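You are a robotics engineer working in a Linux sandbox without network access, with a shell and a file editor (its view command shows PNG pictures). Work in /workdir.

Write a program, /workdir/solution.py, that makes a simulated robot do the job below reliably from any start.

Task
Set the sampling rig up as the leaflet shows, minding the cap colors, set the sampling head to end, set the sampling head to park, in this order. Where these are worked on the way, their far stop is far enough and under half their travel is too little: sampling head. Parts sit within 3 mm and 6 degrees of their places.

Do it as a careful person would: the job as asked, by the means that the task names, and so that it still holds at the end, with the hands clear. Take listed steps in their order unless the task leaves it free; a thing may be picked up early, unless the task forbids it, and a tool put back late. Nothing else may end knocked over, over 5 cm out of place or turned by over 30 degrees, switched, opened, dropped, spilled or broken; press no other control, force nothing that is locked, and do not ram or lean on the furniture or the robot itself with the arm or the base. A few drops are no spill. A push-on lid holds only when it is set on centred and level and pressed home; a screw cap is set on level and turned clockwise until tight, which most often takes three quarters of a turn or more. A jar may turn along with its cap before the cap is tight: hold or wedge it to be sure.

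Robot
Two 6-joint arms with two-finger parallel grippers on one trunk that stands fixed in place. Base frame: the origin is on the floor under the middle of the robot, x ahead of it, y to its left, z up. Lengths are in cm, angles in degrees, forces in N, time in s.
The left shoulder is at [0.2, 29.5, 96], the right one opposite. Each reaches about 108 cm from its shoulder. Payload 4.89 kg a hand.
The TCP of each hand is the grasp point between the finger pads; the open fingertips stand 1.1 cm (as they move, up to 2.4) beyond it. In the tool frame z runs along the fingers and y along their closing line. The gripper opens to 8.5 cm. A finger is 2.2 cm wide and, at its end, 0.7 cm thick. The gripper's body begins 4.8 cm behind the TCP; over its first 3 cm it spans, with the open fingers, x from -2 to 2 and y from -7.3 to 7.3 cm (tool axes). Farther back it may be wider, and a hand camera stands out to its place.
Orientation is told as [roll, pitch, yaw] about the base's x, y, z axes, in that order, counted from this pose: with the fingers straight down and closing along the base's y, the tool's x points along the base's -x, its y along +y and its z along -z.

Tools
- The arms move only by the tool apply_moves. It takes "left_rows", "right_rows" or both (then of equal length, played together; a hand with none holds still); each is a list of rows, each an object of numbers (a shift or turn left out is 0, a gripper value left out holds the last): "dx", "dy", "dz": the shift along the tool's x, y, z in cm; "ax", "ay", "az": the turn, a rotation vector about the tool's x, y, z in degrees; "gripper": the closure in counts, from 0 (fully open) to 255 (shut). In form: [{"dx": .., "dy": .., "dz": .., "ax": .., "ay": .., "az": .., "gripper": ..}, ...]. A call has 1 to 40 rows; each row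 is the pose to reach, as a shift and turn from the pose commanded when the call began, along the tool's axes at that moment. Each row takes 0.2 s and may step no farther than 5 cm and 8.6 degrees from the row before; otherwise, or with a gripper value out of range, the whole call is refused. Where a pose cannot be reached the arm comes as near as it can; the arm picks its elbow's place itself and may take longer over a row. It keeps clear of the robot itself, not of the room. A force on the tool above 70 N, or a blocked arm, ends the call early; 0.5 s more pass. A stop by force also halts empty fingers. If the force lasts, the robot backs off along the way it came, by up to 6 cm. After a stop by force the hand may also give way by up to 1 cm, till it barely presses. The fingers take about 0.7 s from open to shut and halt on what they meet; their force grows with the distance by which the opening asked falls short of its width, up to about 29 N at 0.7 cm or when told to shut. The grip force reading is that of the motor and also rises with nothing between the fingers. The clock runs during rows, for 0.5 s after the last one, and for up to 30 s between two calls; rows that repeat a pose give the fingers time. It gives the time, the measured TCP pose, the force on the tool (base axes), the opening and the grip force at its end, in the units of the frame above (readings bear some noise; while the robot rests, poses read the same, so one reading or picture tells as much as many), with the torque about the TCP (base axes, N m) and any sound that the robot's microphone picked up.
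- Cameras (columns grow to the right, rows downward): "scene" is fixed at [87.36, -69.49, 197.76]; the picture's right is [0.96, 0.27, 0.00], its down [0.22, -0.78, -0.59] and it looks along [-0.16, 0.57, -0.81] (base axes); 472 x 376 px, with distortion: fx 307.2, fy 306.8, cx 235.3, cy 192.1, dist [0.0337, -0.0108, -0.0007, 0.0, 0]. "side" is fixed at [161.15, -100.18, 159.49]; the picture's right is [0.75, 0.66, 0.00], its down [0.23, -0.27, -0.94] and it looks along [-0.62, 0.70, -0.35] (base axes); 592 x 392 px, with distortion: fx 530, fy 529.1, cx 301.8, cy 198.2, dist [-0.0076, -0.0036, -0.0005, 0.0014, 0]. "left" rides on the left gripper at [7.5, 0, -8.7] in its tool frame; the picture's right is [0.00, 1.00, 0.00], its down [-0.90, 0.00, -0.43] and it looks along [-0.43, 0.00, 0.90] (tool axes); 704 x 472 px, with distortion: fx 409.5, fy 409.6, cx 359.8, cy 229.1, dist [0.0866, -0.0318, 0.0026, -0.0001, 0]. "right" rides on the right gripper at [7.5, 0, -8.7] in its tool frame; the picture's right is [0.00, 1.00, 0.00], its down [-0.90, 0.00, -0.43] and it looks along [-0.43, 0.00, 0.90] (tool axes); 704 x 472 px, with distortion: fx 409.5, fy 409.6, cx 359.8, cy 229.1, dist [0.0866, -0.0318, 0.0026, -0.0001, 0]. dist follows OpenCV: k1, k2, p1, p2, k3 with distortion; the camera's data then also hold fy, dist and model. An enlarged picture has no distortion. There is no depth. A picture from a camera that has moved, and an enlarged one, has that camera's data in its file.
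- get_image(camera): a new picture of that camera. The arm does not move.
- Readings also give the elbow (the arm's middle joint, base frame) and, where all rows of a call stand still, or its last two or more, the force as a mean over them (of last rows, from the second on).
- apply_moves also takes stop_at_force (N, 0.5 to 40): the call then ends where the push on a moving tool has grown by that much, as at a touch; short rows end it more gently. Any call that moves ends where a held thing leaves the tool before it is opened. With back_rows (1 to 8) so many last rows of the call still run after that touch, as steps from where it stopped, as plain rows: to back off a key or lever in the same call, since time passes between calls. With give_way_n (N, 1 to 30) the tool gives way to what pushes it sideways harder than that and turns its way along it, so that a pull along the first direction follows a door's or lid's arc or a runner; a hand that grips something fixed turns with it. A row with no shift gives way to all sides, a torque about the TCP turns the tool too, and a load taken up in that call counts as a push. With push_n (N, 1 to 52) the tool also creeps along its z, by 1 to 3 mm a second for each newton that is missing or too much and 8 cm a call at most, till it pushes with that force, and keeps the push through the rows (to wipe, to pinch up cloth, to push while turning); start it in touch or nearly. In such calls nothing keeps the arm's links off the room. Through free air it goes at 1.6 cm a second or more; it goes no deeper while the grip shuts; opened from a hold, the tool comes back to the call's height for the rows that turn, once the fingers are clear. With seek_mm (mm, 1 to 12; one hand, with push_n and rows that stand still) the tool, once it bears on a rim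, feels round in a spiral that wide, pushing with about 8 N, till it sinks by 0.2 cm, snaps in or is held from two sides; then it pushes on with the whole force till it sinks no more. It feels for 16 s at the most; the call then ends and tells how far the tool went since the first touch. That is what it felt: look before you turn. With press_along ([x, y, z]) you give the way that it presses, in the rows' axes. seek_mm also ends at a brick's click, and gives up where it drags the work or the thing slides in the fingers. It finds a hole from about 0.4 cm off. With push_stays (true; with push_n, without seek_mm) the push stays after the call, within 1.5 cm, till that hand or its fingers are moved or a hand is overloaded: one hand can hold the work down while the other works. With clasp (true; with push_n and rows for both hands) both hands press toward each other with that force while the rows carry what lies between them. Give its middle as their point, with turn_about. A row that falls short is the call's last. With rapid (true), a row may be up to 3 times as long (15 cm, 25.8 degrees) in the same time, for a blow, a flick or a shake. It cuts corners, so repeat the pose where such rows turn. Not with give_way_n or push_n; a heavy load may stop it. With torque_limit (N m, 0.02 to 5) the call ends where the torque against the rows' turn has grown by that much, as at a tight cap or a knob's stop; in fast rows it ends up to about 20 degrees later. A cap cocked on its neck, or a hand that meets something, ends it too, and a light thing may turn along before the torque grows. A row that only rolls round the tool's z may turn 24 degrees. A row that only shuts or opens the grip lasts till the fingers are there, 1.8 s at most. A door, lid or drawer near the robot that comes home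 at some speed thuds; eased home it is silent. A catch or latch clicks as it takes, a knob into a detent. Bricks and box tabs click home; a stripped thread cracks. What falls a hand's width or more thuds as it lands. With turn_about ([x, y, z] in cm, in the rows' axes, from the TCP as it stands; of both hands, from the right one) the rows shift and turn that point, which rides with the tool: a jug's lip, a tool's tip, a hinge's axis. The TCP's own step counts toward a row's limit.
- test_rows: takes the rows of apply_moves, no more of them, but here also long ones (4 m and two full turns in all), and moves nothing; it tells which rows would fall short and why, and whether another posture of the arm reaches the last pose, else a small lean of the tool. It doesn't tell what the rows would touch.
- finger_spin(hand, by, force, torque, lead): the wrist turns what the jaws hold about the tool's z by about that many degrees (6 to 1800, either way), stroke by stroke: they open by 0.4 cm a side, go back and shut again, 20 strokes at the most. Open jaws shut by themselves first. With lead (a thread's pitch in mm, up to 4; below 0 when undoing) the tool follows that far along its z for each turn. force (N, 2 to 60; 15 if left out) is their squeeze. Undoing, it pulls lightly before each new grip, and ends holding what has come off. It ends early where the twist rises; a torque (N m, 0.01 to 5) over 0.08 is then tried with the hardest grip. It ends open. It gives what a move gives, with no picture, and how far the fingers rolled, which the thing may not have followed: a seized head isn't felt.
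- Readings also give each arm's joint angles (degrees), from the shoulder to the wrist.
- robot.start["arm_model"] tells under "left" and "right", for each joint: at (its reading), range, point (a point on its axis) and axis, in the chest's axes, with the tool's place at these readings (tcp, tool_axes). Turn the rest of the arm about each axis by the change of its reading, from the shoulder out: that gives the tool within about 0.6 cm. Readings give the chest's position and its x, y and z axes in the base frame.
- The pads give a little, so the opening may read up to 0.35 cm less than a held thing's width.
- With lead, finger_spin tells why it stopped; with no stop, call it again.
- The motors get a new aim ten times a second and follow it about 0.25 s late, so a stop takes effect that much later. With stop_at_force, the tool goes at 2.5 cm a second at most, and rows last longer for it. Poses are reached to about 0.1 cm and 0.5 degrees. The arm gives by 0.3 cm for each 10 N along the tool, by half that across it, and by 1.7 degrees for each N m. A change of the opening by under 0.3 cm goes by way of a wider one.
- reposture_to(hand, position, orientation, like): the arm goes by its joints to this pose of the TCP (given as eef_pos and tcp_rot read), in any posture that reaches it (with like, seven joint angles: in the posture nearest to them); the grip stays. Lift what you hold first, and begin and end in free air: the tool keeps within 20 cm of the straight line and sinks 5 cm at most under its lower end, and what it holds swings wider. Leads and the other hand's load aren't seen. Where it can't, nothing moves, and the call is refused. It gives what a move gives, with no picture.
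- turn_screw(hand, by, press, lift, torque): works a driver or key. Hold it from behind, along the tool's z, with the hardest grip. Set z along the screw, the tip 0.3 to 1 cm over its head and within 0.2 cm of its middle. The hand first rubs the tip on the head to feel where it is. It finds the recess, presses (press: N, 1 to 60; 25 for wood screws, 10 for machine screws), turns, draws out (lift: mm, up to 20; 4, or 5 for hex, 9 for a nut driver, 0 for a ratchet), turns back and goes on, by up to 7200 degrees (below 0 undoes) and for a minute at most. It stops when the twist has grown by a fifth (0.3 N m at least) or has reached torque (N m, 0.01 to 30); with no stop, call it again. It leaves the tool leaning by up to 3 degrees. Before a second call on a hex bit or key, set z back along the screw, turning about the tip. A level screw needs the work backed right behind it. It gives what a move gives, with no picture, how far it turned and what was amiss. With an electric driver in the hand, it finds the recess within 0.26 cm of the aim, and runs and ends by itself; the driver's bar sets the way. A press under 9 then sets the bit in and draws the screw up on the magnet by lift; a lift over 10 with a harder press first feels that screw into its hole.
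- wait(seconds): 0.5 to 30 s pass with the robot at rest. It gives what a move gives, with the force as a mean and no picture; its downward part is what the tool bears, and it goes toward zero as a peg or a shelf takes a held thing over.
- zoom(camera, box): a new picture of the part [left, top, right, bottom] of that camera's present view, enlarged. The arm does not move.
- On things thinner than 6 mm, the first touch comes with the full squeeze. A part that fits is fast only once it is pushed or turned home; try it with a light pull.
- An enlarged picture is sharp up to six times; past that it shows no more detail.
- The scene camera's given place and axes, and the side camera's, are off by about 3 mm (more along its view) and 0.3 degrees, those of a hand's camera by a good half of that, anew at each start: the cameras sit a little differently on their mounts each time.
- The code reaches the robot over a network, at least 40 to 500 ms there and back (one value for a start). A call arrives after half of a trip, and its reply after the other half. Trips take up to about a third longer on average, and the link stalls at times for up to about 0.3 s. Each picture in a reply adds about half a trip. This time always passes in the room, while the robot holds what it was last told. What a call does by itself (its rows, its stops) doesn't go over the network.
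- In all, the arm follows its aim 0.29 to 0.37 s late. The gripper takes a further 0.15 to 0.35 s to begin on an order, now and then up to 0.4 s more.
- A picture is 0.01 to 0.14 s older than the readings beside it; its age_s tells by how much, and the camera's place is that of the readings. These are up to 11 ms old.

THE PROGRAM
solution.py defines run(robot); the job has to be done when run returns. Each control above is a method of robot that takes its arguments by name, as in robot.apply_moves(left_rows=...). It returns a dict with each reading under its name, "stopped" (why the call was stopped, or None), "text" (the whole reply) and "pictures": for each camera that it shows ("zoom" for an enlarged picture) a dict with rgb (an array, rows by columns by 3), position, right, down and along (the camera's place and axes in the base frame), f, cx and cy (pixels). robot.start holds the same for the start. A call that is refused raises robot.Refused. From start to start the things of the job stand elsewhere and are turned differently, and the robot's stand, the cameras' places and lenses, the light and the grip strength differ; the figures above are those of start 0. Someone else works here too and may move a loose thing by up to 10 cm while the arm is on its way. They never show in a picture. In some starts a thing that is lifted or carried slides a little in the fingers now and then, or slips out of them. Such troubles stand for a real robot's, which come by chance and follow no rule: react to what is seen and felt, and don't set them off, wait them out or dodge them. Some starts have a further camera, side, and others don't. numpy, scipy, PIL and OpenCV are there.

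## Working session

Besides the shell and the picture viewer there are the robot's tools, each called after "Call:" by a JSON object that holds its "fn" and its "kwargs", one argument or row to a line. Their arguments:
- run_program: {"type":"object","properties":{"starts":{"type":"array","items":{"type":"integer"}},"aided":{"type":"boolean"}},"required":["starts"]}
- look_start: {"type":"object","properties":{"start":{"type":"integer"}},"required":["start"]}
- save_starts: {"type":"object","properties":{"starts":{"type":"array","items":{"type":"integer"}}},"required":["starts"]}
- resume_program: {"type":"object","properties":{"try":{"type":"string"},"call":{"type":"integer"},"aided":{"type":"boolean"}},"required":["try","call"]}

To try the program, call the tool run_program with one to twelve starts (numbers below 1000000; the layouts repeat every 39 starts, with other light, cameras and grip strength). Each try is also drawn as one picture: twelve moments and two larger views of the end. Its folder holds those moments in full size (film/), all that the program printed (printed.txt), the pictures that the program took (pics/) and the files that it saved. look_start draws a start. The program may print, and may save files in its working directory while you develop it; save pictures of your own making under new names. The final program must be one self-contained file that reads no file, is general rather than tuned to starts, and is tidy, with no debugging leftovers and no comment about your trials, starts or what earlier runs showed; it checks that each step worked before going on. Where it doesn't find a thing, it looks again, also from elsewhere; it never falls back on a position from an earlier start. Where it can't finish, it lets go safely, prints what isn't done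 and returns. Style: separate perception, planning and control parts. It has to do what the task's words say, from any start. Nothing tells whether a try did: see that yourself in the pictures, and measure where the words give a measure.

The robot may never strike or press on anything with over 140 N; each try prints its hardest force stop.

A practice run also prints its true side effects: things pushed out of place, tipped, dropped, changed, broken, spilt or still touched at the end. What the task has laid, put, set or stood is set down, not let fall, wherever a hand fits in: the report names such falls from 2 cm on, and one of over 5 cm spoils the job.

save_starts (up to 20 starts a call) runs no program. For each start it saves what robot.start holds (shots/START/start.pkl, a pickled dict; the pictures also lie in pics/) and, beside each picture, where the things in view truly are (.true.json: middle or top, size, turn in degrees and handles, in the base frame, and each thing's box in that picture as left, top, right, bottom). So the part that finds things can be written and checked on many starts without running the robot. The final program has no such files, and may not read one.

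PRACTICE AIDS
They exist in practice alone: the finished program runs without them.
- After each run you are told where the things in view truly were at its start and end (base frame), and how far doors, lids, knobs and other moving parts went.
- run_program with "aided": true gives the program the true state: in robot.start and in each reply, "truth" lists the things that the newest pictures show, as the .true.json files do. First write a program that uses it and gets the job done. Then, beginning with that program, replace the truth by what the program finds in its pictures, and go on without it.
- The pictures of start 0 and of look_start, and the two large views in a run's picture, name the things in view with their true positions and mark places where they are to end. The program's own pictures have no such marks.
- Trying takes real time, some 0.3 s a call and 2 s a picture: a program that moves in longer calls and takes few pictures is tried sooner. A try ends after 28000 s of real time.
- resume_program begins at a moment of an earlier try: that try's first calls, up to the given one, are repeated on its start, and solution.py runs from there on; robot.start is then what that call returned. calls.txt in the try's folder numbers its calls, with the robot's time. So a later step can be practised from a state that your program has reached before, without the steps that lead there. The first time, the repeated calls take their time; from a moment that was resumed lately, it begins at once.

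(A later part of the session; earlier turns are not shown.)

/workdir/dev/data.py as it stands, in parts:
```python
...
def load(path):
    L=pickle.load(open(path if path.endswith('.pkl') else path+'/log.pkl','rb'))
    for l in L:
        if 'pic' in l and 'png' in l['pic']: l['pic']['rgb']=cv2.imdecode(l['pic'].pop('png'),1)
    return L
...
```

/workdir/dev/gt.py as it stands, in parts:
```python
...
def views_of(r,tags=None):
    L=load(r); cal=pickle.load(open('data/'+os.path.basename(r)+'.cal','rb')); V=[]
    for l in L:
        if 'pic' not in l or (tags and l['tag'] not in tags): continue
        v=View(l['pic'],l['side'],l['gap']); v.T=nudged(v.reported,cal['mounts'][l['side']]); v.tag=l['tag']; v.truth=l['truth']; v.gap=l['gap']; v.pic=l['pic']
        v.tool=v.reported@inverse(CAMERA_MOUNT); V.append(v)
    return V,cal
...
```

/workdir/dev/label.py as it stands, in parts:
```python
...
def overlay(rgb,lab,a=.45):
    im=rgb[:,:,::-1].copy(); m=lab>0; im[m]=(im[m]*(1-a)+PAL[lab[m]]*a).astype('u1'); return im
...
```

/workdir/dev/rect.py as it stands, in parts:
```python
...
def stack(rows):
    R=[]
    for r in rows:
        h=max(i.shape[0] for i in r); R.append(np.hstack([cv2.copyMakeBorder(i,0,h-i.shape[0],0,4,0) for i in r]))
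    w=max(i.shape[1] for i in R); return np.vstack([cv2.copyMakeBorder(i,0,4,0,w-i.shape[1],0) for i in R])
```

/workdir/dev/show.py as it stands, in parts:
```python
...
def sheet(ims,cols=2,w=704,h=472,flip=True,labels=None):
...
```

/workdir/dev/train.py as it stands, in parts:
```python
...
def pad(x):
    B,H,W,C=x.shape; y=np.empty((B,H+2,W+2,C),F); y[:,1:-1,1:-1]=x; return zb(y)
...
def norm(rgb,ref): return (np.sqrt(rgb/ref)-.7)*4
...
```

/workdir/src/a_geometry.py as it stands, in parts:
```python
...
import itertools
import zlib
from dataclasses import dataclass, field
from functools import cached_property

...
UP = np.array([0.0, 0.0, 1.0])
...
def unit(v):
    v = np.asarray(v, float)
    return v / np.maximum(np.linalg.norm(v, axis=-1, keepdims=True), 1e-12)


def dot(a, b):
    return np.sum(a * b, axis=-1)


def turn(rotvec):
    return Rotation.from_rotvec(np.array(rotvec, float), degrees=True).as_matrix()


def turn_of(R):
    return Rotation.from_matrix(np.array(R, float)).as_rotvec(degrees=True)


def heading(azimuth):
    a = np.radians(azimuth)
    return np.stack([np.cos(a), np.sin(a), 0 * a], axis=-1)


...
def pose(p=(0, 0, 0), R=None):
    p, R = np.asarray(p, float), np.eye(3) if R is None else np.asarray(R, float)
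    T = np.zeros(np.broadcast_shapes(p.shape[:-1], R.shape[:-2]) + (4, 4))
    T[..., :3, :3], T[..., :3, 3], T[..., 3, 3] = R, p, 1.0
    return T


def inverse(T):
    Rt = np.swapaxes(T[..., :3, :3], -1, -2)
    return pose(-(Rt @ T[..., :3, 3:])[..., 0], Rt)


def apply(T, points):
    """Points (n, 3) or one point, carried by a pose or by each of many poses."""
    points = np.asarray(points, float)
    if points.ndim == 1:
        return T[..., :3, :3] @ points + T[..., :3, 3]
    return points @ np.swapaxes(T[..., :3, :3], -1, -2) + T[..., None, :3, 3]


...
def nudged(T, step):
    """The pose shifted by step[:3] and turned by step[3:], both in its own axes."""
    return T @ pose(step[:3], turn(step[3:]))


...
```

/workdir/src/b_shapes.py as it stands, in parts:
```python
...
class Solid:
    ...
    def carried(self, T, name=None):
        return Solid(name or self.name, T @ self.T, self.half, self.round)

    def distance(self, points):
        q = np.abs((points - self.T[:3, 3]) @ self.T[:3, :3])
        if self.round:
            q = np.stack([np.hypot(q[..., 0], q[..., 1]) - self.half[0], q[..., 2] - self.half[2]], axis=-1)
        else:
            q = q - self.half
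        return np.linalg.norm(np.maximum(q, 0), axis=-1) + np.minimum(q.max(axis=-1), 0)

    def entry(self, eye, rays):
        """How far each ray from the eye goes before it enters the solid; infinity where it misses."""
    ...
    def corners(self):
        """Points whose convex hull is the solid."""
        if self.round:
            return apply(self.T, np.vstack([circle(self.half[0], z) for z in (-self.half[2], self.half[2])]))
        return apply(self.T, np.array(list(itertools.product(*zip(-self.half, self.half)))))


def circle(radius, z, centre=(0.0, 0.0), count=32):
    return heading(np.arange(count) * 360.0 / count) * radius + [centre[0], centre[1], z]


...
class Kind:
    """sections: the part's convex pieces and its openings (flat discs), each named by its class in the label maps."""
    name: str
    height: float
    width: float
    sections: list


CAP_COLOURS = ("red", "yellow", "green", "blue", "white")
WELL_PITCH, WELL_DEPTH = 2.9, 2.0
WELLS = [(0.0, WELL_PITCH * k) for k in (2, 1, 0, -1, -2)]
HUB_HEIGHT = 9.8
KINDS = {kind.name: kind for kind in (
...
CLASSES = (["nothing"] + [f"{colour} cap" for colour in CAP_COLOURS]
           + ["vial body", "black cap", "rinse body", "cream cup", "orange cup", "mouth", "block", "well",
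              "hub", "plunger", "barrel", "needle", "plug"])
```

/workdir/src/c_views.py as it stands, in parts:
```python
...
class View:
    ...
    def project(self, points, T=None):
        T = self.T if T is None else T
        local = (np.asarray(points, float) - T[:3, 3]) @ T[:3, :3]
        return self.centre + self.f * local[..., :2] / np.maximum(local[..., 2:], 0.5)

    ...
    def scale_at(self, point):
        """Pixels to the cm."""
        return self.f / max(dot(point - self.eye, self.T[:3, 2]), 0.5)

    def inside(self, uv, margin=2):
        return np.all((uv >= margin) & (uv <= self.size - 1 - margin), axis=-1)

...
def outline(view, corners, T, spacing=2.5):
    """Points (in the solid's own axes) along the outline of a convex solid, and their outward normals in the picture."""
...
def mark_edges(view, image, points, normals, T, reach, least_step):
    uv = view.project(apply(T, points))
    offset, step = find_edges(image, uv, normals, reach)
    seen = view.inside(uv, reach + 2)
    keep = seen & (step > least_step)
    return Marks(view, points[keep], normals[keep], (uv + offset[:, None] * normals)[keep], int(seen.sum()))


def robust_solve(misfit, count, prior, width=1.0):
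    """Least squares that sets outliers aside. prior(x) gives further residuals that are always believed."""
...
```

```bash
cd /workdir; nohup python3 dev/train.py 6000 0.004 data/net0.pkl > data/train0.txt 2>&1 &
cd /workdir; cat > src/e_parts.py <<'E'
from d_rig import *  # build: drop
from z_weights import WEIGHTS  # build: drop

# =====================================================================================
# Perception: the loose parts
# =====================================================================================

LAYERS = [("down", 3, 16), ("conv", 16, 16), ("down", 16, 32), ("conv", 32, 32), ("down", 32, 32), ("conv", 32, 32),
          ("down", 32, 32), ("conv", 32, 32), ("conv", 32, 32), ("up", 32, 32), ("conv", 32, 32), ("up", 32, 32),
          ("conv", 32, 32), ("up", 32, 16), ("conv", 16, 32), ("out", 32, len(CLASSES))]
OPENINGS = ("mouth", "well")
LARGEST_SCALE = 27.0


@cache
def network():
    """Matrix and bias of each layer. WEIGHTS holds, for each, the columns' scales, the bias and the rounded matrix."""
    data, at, layers = lzma.decompress(base64.b85decode("".join(WEIGHTS.split()))), 0, []
    for kind, inputs, outputs in LAYERS:
        rows, columns = inputs * {"down": 4, "conv": 9}.get(kind, 1), outputs * (4 if kind == "up" else 1)
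        scale, bias = np.frombuffer(data, np.float16, 2 * columns, at).astype(np.float32).reshape(2, columns)
        layers.append((np.frombuffer(data, np.int8, rows * columns, at + 4 * columns).reshape(rows, columns) * scale, bias))
        at += (4 + rows) * columns
    return layers


def classify(rgb, white):
    """The probability of each class at every second pixel, by a small U-shaped convolutional network."""
    height, width = rgb.shape[:2]
    x = np.pad((np.sqrt(rgb / np.float32(white)) - 0.7) * 4, ((0, -height % 16), (0, -width % 16), (0, 0)), mode="edge")
    skips = []
    for (kind, inputs, outputs), (matrix, bias) in zip(LAYERS, network()):
        h, w = x.shape[:2]
        if kind == "down":
            skips.append(x)
            x = np.maximum(x.reshape(h // 2, 2, w // 2, -1).swapaxes(1, 2).reshape(h // 2, w // 2, -1) @ matrix + bias, 0)
        elif kind == "conv":
            padded = np.pad(x, ((1, 1), (1, 1), (0, 0)))
            rows = np.concatenate([padded[:, k:k + w] for k in range(3)], axis=-1)
            total = sum(rows[k:k + h] @ part for k, part in enumerate(np.split(matrix, 3)))
            x = np.maximum(total + bias + (x if inputs == outputs else 0), 0)
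        elif kind == "up":
            x = (x @ matrix + bias).reshape(h, w, 2, -1).swapaxes(1, 2).reshape(2 * h, 2 * w, -1) + skips.pop()
        else:
            x = x @ matrix + bias
    x = np.exp(x - x.max(axis=-1, keepdims=True))[:height // 2, :width // 2]
    return x / x.sum(axis=-1, keepdims=True)


def label(view, focus):
    """Adds the class maps to a view, working at a size that suits things as far away as the focus."""
    size = 2 * np.round(view.size / 2 * min(1.0, LARGEST_SCALE / view.scale_at(focus))).astype(int)
    chances = classify(cv2.resize(view.rgb, tuple(size), interpolation=cv2.INTER_AREA), np.percentile(view.rgb, 85) + 10)
    view.labels = np.round(255 * np.moveaxis(chances, -1, 0)).astype(np.uint8)
    return view


def class_map(view, names):
    total = view.labels[[CLASSES.index(name) for name in set(names)]].sum(axis=0, dtype=np.float32) / 255
    return cv2.resize(total, tuple(view.size), interpolation=cv2.INTER_LINEAR)


def pick(image, uv):
    column, row = np.moveaxis(np.clip(np.round(uv), 0, np.array(image.shape[1::-1]) - 1).astype(int), -1, 0)
    return image[row, column]


def in_sight(view, points, solids, slack=0.3):
    """Which points lie in the picture, hidden neither by the hand's fingers nor by the solids."""
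    uv = view.project(points)
    seen = view.inside(uv) & ~pick(view.fingers, uv) & ((points - view.eye) @ view.T[:3, 2] > 1)
    rays, lengths = unit(points - view.eye), np.linalg.norm(points - view.eye, axis=-1)
    middle = points.reshape(-1, 3).mean(axis=0)
    spread, toward = np.linalg.norm(points - middle, axis=-1).max(), unit(middle - view.eye)
    for solid in solids:
        if np.linalg.norm(np.cross(solid.T[:3, 3] - view.eye, toward)) < spread + np.linalg.norm(solid.half):
            seen &= solid.entry(view.eye, rays) > lengths - slack
    return seen


@dataclass(eq=False)
class Part:
    """A loose part, with the views in which it was seen where it now is."""
    kind: Kind
    T: np.ndarray
    views: list = field(default_factory=list)

    @property
    def middle(self):
        return apply(self.T, self.kind.middle)

    def solids(self):
        return [section.carried(self.T, "part") for section in self.kind.sections if section.name not in OPENINGS]


def compare(kind, T, view, occluders):
    """How well a part at T matches a view: the overlap of expected and seen classes (0 to 1), and the area in sight."""
    sections = [section.carried(T) for section in kind.sections]
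    uv = view.project(np.vstack([section.corners() for section in sections]))
    scale = view.scale_at(apply(T, kind.middle))
    step = max(1.0, 0.08 * kind.width * scale)
    low, high = np.maximum(uv.min(axis=0), 0), np.minimum(uv.max(axis=0), view.size - 1)
    grid = np.stack(np.meshgrid(*[np.arange(a, b, step) for a, b in zip(low, high)]), axis=-1).reshape(-1, 2)
    if not len(grid):
        return 0.0, 0.0
    rays = view.rays(grid)
    entries = np.stack([section.entry(view.eye, rays) for section in sections])
    hit = np.isfinite(entries.min(axis=0))
    if not hit.any():
        return 0.0, 0.0
    seen = in_sight(view, view.eye + rays[hit] * entries.min(axis=0)[hit, None], occluders, 0.1)
    classes = np.array([CLASSES.index(section.name) for section in sections])[entries.argmin(axis=0)[hit][seen]]
    chances = pick(np.moveaxis(view.labels, 0, -1), (grid[hit][seen] + 0.5) * view.labels.shape[2] / view.size[0] - 0.5) / 255
    area = (step / scale) ** 2
    shares = [(chances[classes == c, c].mean(), np.sqrt(area * np.sum(classes == c))) for c in np.unique(classes)]
    if not shares:
        return 0.0, 0.0
    return float(np.average(*np.array(shares).T[:1], weights=np.array(shares)[:, 1])), area * len(classes)


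def agreement(kind, T, views, occluders):
    """The match over all views that show enough of the part, and how many do."""
    matches = [match for match, area in (compare(kind, T, view, occluders) for view in views) if area > 0.4 * kind.width**2]
    return (float(np.mean(matches)) if matches else 0.0), len(matches)


def part_marks(kind, T, view, occluders, reach):
    """The outlines of a part's sections as found in the class maps of one view."""
    marks, openings = [], [section.name for section in kind.sections if section.name in OPENINGS]
    bodies = [section for section in kind.sections if section.name not in OPENINGS]
    pixels = max(2.5, reach * view.scale_at(apply(T, kind.middle)))
    for section in kind.sections:
        if section.name in OPENINGS and dot(unit(view.eye - apply(T, section.T[:3, 3])), T[:3, 2]) < 0.3:
            continue
        points, normals = outline(view, section.corners(), T, 3.0)
        others = [body.carried(T) for body in bodies if body is not section and section.name not in OPENINGS]
        inward = apply(T, points + 0.08 * unit(section.T[:3, 3] - points))
        keep = in_sight(view, apply(T, points), occluders) & in_sight(view, inward, others, 0.15)
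        if keep.sum() > 2:
            image = class_map(view, [section.name] + openings)
            marks.append(mark_edges(view, image, points[keep], normals[keep], T, pixels, 0.3))
    return marks


def fit_part(kind, T, views, occluders, reaches, stiffness=None):
    """Fits a part's pose to its outlines. stiffness(T) gives residuals that hold the pose to what is known of it."""
    centre = pose(kind.middle)
    for reach in reaches:
        marks = [m for view in views for m in part_marks(kind, T, view, occluders, reach) if len(m.points)]
        if not marks:
            break

        def moved(x):
            return nudged(T @ centre, x) @ inverse(centre)

        def misfit(x):
            at = moved(x)
            return np.concatenate([m.misfit(at) for m in marks])

        def prior(x):
            return np.concatenate([x * [1, 1, 1, 0.1, 0.1, 0.1], stiffness(moved(x)) if stiffness else []])

        T = moved(robust_solve(misfit, 6, prior, max(1.0, 6 * reach))[0])
    return T


def standing_on(level):
    """A stiffness that keeps a part upright with its foot at this height."""
    return lambda T: 3000 * np.array([T[0, 2], T[1, 2], 0.2 * (T[2, 3] - level)])


def held_like(expected, tool):
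    """A stiffness that lets a held part slide and pivot between the pads, and hardly do anything else."""
    def stiffness(T):
        motion = inverse(tool) @ T @ inverse(expected) @ tool
        return np.concatenate([apply(motion, [0, 0, 1.5]) - [0, 0, 1.5], turn_of(motion[:3, :3])]) * [8, 60, 8, 6, 0.6, 6]
    return stiffness


def vote(views, names, points):
    """For each point, how surely the views show one of these classes there."""
    total, count = np.zeros((2, len(points)))
    for view in views:
        uv = view.project(points)
        seen = view.inside(uv) & ~pick(view.fingers, uv)
        total += seen * pick(class_map(view, names), uv)
        count += seen
    return np.where(total > 1.2, total / (count + 0.5), 0)


def spots(views, names, region, apart, count):
    """The likeliest places of such classes in a box, best first."""
    shape = np.ceil(region.half / 0.2).astype(int)
    points = apply(region.T, (np.indices(shape).reshape(3, -1).T + 0.5) / shape * 2 * region.half - region.half)
    score = ndimage.gaussian_filter(vote(views, names, points).reshape(shape) ** 2, apart / 1.6, mode="constant")
    peaks = np.flatnonzero((score == ndimage.maximum_filter(score, 2 * int(apart / 0.8) + 1)) & (score > 0.03))
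    return points[peaks[np.argsort(-score.ravel()[peaks])[:count]]]


def attitudes(kind):
    """Orientations in which to try a part first."""
    if kind.name == "block":
        leans = turn([[0, 0, 0], [12, 0, 0], [-12, 0, 0], [0, 14, 0], [0, -14, 0]])
        return (turn(np.arange(0, 180, 4.0)[:, None] * UP)[:, None] @ leans).reshape(-1, 3, 3)
    tilts = range(15, 181, 15) if kind.name != "syringe" else (15, 60, 75, 90)
    return turn([[0, 0, 0]] + [tilt * heading(azimuth) for tilt in tilts
                               for azimuth in np.linspace(0, 360, int(24 * np.sin(np.radians(tilt))) + 1, endpoint=False)])


def guess_poses(kind, spot, views, floor):
    """The best few poses that put the part's first section (the block: one of its wells) at the spot."""
    R = attitudes(kind)
    anchors = [section.T[:3, 3] for section in (kind.sections[1:] if kind.name == "block" else kind.sections[:1])]
    T = np.concatenate([pose(spot - R @ anchor, R) for anchor in anchors])
    bodies = [section for section in kind.sections if section.name not in OPENINGS]
    probes = np.vstack([(b.corners()[::4 if b.round else 1] - b.T[:3, 3]) * 0.75 + b.T[:3, 3] for b in bodies])
    holes = np.array([s.T[:3, 3] for s in kind.sections if s.name in OPENINGS]).reshape(-1, 3)
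    score = -0.3 * len(views) * np.maximum(floor - 0.3 - apply(T, probes)[..., 2].min(axis=1), 0)
    for view in views:
        score += pick(class_map(view, [s.name for s in kind.sections]), view.project(apply(T, probes))).mean(axis=1)
        if len(holes):
            facing = dot(unit(view.eye - spot), T[:, :3, 2]) > 0.2
            score += 0.5 * facing * (pick(class_map(view, OPENINGS), view.project(apply(T, holes))).mean(axis=1) - 0.3)
    return T[np.argsort(-score)[:3]]


def find_parts(kind, views, region, occluders, floor, known=()):
    """Parts of this kind in a box, other than the known ones: each with its match, best first."""
    names = {"block": ["well"]}.get(kind.name, [s.name for s in kind.sections[:1] + kind.sections[1:] if s.name == kind.sections[0].name or s.name in OPENINGS])
    found = []
    for spot in spots(views, names, region, min(kind.width, 2.4) if kind.name != "block" else 1.2, 4):
        if any(solid.distance(spot) < 0.3 for part in [*known, *(part for part, _ in found)] for solid in part.solids()):
            continue
        near = [view for view in views if view.inside(view.project(spot))]
        if vote(near, names[:1], spot + circle(0.4 * kind.width, 0.3 * kind.height, count=8)).max() < 0.1 and "cup" in kind.name:
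            continue
        tried = []
        for T in guess_poses(kind, spot, near, floor):
            T = fit_part(kind, T, near, occluders, (0.8, 0.4, 0.25))
            tried.append((*agreement(kind, T, near, occluders), T))
            if tried[-1][0] > 0.85:
                break
        match, count, T = max(tried, key=lambda t: t[0])
        if match > 0.5 and count >= 2:
            found.append((Part(kind, T, near), match))
    return sorted(found, key=lambda f: -f[1])
E
python3 - <<'E'
p='/workdir/src/a_geometry.py'; s=open(p).read()
s=s.replace("import zlib\n","import lzma\n").replace("import cached_property","import cache, cached_property"); open(p,'w').write(s)
p='/workdir/src/b_shapes.py'; s=open(p).read()
s=s.replace('''    sections: list

''','''    sections: list

    @property
    def middle(self):
        return self.height / 2 * UP

''',1); open(p,'w').write(s)
E
cat > dev/pack.py <<'E'
import sys,pickle,numpy as np,lzma,base64
P=pickle.load(open(sys.argv[1],'rb')); levels=int(sys.argv[2]) if len(sys.argv)>2 else 31; data=b''
for i,(w,b) in enumerate(zip(P[::2],P[1::2])):
    w=w.reshape(-1,w.shape[-1]); n=127 if w.size<1000 else levels
    sc=(np.abs(w).max(0)/n+1e-6).astype('f2'); data+=sc.tobytes()+b.astype('f2').tobytes()+np.clip(np.round(w/sc.astype('f4')),-127,127).astype('i1').tobytes()
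t=base64.b85encode(lzma.compress(data,preset=9)).decode()
open('/workdir/src/z_weights.py','w').write('# '+'='*85+'\n# The weights of the network in classify\n# '+'='*85+'\n\nWEIGHTS = """\n'+'\n'.join(t[i:i+120] for i in range(0,len(t),120))+'\n"""\n')
print(len(t),'chars')
E
sleep 570; cat data/train0.txt
```

```text
84179 weights
50 8 0.9817
500 88 0.541
1000 177 0.3943
1500 270 0.3255
2000 359 0.3078
2500 444 0.2738
3000 528 0.2584
```

```bash
cd /workdir; sleep 420; cat data/train0.txt | tail -3; python3 dev/pack.py data/net0.pkl; cat > dev/t6.py <<'E'
from label import *
from e_parts import *
import time
ims=[]
for r in sys.argv[1:]:
    V,cal=views_of(r,('part','part zoom','survey'))
    for v in V[1::6][:3]:
        t=time.time(); label(v,v.eye+v.T[:3,2]*25); dt=time.time()-t
        lab=np.argmax(np.stack([class_map(v,[c]) for c in CLASSES]),0); ims.append(overlay(v.rgb,lab,.55))
print(dt)
cv2.imwrite('v/a.png',sheet(ims,3,600,402))
E
python3 dev/t6.py runs/009_start65 runs/007_start46 runs/009_start73
```

```text
4500 808 0.1907
5000 902 0.1875
5500 988 0.1692
74260 chars
0.29490160942077637
```

View /workdir/v/a.png

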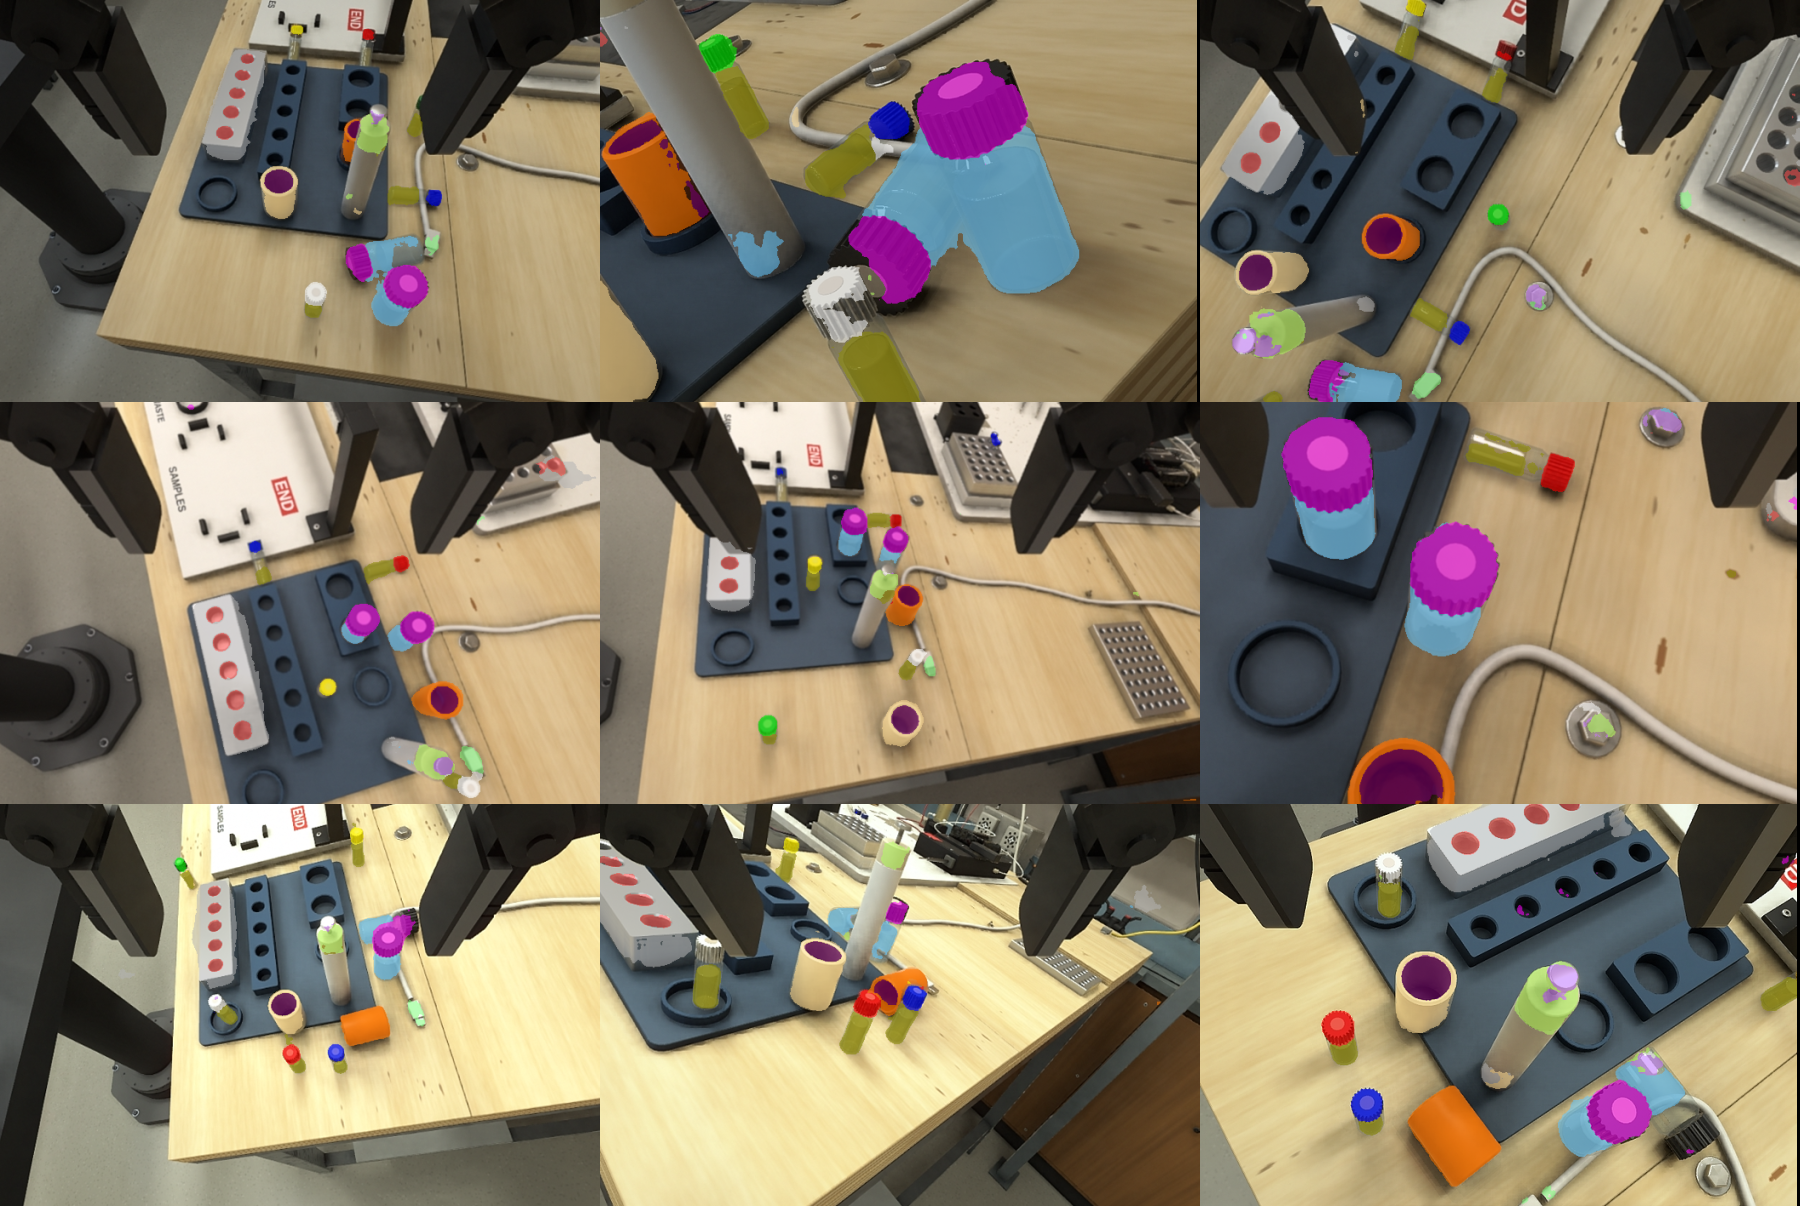

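```bash
cd /workdir; ls -la . src dev data runs | head -120; wc -l src/*.py dev/*.py; ps aux | grep python | head
```

```text
.:
total 80
drwxr-xr-x 10 agent agent  4096 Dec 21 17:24 .
drwxr-xr-x 22 root  root   4096 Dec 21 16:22 ..
drwxr-xr-x  3 agent agent  4096 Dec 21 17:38 data
drwxr-xr-x  2 agent agent  4096 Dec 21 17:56 dev
drwxr-xr-x  2 agent agent  4096 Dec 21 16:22 pics
drwxr-xr-x 27 agent agent  4096 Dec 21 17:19 runs
drwxr-xr-x 41 agent agent  4096 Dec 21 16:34 shots
-rw-r--r--  1 agent agent 39741 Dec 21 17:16 solution.py
drwxr-xr-x  2 agent agent  4096 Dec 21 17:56 src
drwxr-xr-x  3 agent agent  4096 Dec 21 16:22 start0
drwxr-xr-x  2 agent agent  4096 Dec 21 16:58 v

data:
total 716084
drwxr-xr-x  3 agent agent      4096 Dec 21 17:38 .
drwxr-xr-x 10 agent agent      4096 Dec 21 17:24 ..
-rw-r--r--  1 agent agent       988 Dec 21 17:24 007_start46.cal
-rw-r--r--  1 agent agent       988 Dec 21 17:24 008_start40.cal
-rw-r--r--  1 agent agent       988 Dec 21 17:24 008_start41.cal
-rw-r--r--  1 agent agent       988 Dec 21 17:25 008_start43.cal
-rw-r--r--  1 agent agent       988 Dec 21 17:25 008_start47.cal
-rw-r--r--  1 agent agent       988 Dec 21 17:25 008_start53.cal
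-rw-r--r--  1 agent agent       988 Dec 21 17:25 008_start58.cal
-rw-r--r--  1 agent agent       988 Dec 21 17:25 009_start56.cal
-rw-r--r--  1 agent agent       988 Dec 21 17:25 009_start59.cal
-rw-r--r--  1 agent agent       988 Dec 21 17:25 009_start60.cal
-rw-r--r--  1 agent agent       988 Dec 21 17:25 009_start61.cal
-rw-r--r--  1 agent agent       988 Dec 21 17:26 009_start63.cal
-rw-r--r--  1 agent agent       988 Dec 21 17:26 009_start64.cal
-rw-r--r--  1 agent agent       988 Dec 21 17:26 009_start65.cal
-rw-r--r--  1 agent agent       988 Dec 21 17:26 009_start66.cal
-rw-r--r--  1 agent agent       988 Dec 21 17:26 009_start67.cal
-rw-r--r--  1 agent agent       988 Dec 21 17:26 009_start72.cal
-rw-r--r--  1 agent agent       988 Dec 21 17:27 009_start73.cal
-rw-r--r--  1 agent agent       988 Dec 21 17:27 009_start75.cal
-rw-r--r--  1 agent agent 732796544 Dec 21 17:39 mem.npy
-rw-r--r--  1 agent agent    337963 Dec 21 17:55 net0.pkl
drwxr-xr-x  2 agent agent     32768 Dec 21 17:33 set
-rw-r--r--  1 agent agent       199 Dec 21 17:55 train0.txt

dev:
total 100
drwxr-xr-x  2 agent agent 4096 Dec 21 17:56 .
drwxr-xr-x 10 agent agent 4096 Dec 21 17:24 ..
-rw-r--r--  1 agent agent  391 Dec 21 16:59 build.py
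-rw-r--r--  1 agent agent 7546 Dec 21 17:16 collect.py
-rw-r--r--  1 agent agent  755 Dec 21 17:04 data.py
-rw-r--r--  1 agent agent 3060 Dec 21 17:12 fitstage.py
-rw-r--r--  1 agent agent 3465 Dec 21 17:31 gt.py
-rw-r--r--  1 agent agent 3360 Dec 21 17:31 label.py
-rw-r--r--  1 agent agent 2201 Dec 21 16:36 lib0.py
-rw-r--r--  1 agent agent  684 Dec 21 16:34 ov.py
-rw-r--r--  1 agent agent  691 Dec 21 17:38 pack.py
-rw-r--r--  1 agent agent 2017 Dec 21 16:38 plot.py
-rw-r--r--  1 agent agent 1055 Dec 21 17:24 prep.py
-rw-r--r--  1 agent agent 1532 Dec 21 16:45 rect.py
-rw-r--r--  1 agent agent  961 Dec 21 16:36 show.py
-rw-r--r--  1 agent agent  886 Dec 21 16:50 t1.py
-rw-r--r--  1 agent agent  979 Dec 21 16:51 t2.py
-rw-r--r--  1 agent agent 1104 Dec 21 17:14 t3.py
-rw-r--r--  1 agent agent 1026 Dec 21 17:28 t4.py
-rw-r--r--  1 agent agent 1510 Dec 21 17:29 t5.py
-rw-r--r--  1 agent agent  392 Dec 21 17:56 t6.py
-rw-r--r--  1 agent agent 9634 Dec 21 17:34 train.py

runs:
total 108
drwxr-xr-x 27 agent agent 4096 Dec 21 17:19 .
drwxr-xr-x 10 agent agent 4096 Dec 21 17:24 ..
drwxr-xr-x  4 agent agent 4096 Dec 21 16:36 003_start0
drwxr-xr-x  4 agent agent 4096 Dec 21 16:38 004_start0
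drwxr-xr-x  4 agent agent 4096 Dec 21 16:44 005_start0
drwxr-xr-x  4 agent agent 4096 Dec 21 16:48 006_start17
drwxr-xr-x  4 agent agent 4096 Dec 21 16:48 006_start22
drwxr-xr-x  4 agent agent 4096 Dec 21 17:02 007_start43
drwxr-xr-x  4 agent agent 4096 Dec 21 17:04 007_start46
drwxr-xr-x  4 agent agent 4096 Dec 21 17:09 008_start40
drwxr-xr-x  4 agent agent 4096 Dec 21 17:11 008_start41
drwxr-xr-x  4 agent agent 4096 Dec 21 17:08 008_start43
drwxr-xr-x  4 agent agent 4096 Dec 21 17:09 008_start47
drwxr-xr-x  4 agent agent 4096 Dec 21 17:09 008_start53
drwxr-xr-x  4 agent agent 4096 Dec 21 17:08 008_start58
drwxr-xr-x  4 agent agent 4096 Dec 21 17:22 009_start56
drwxr-xr-x  4 agent agent 4096 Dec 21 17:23 009_start59
drwxr-xr-x  4 agent agent 4096 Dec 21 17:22 009_start60
drwxr-xr-x  4 agent agent 4096 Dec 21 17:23 009_start61
drwxr-xr-x  4 agent agent 4096 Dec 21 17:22 009_start63
drwxr-xr-x  4 agent agent 4096 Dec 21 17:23 009_start64
drwxr-xr-x  4 agent agent 4096 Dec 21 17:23 009_start65
drwxr-xr-x  4 agent agent 4096 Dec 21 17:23 009_start66
drwxr-xr-x  4 agent agent 4096 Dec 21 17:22 009_start67
drwxr-xr-x  4 agent agent 4096 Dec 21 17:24 009_start72
drwxr-xr-x  4 agent agent 4096 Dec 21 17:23 009_start73
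drwxr-xr-x  4 agent agent 4096 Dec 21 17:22 009_start75

src:
total 156
drwxr-xr-x  2 agent agent  4096 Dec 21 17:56 .
drwxr-xr-x 10 agent agent  4096 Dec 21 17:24 ..
-rw-r--r--  1 agent agent  7103 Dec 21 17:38 a_geometry.py
-rw-r--r--  1 agent agent  9353 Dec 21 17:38 b_shapes.py
-rw-r--r--  1 agent agent  6286 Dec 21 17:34 c_views.py
-rw-r--r--  1 agent agent  8344 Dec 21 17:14 d_rig.py
-rw-r--r--  1 agent agent 12742 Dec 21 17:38 e_parts.py
-rw-r--r--  1 agent agent  7156 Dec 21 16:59 f_routes.py
-rw-r--r--  1 agent agent  4516 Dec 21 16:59 h_arm.py
-rw-r--r--  1 agent agent 75115 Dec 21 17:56 z_weights.py
   169 src/a_geometry.py
   199 src/b_shapes.py
   131 src/c_views.py
   164 src/d_rig.py
   246 src/e_parts.py
   139 src/f_routes.py
    85 src/h_arm.py
   625 src/z_weights.py
    10 dev/build.py
   144 dev/collect.py
    13 dev/data.py
    49 dev/fitstage.py
    61 dev/gt.py
    55 dev/label.py
    45 dev/lib0.py
    13 dev/ov.py
     8 dev/pack.py
    29 dev/plot.py
    20 dev/prep.py
    22 dev/rect.py
    16 dev/show.py
    15 dev/t1.py
    14 dev/t2.py
    20 dev/t3.py
    17 dev/t4.py
    27 dev/t5.py
    11 dev/t6.py
   162 dev/train.py
  2509 total
agent     2843  0.0  0.0   4320  2628 ?        S    17:57   0:00 grep python
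```

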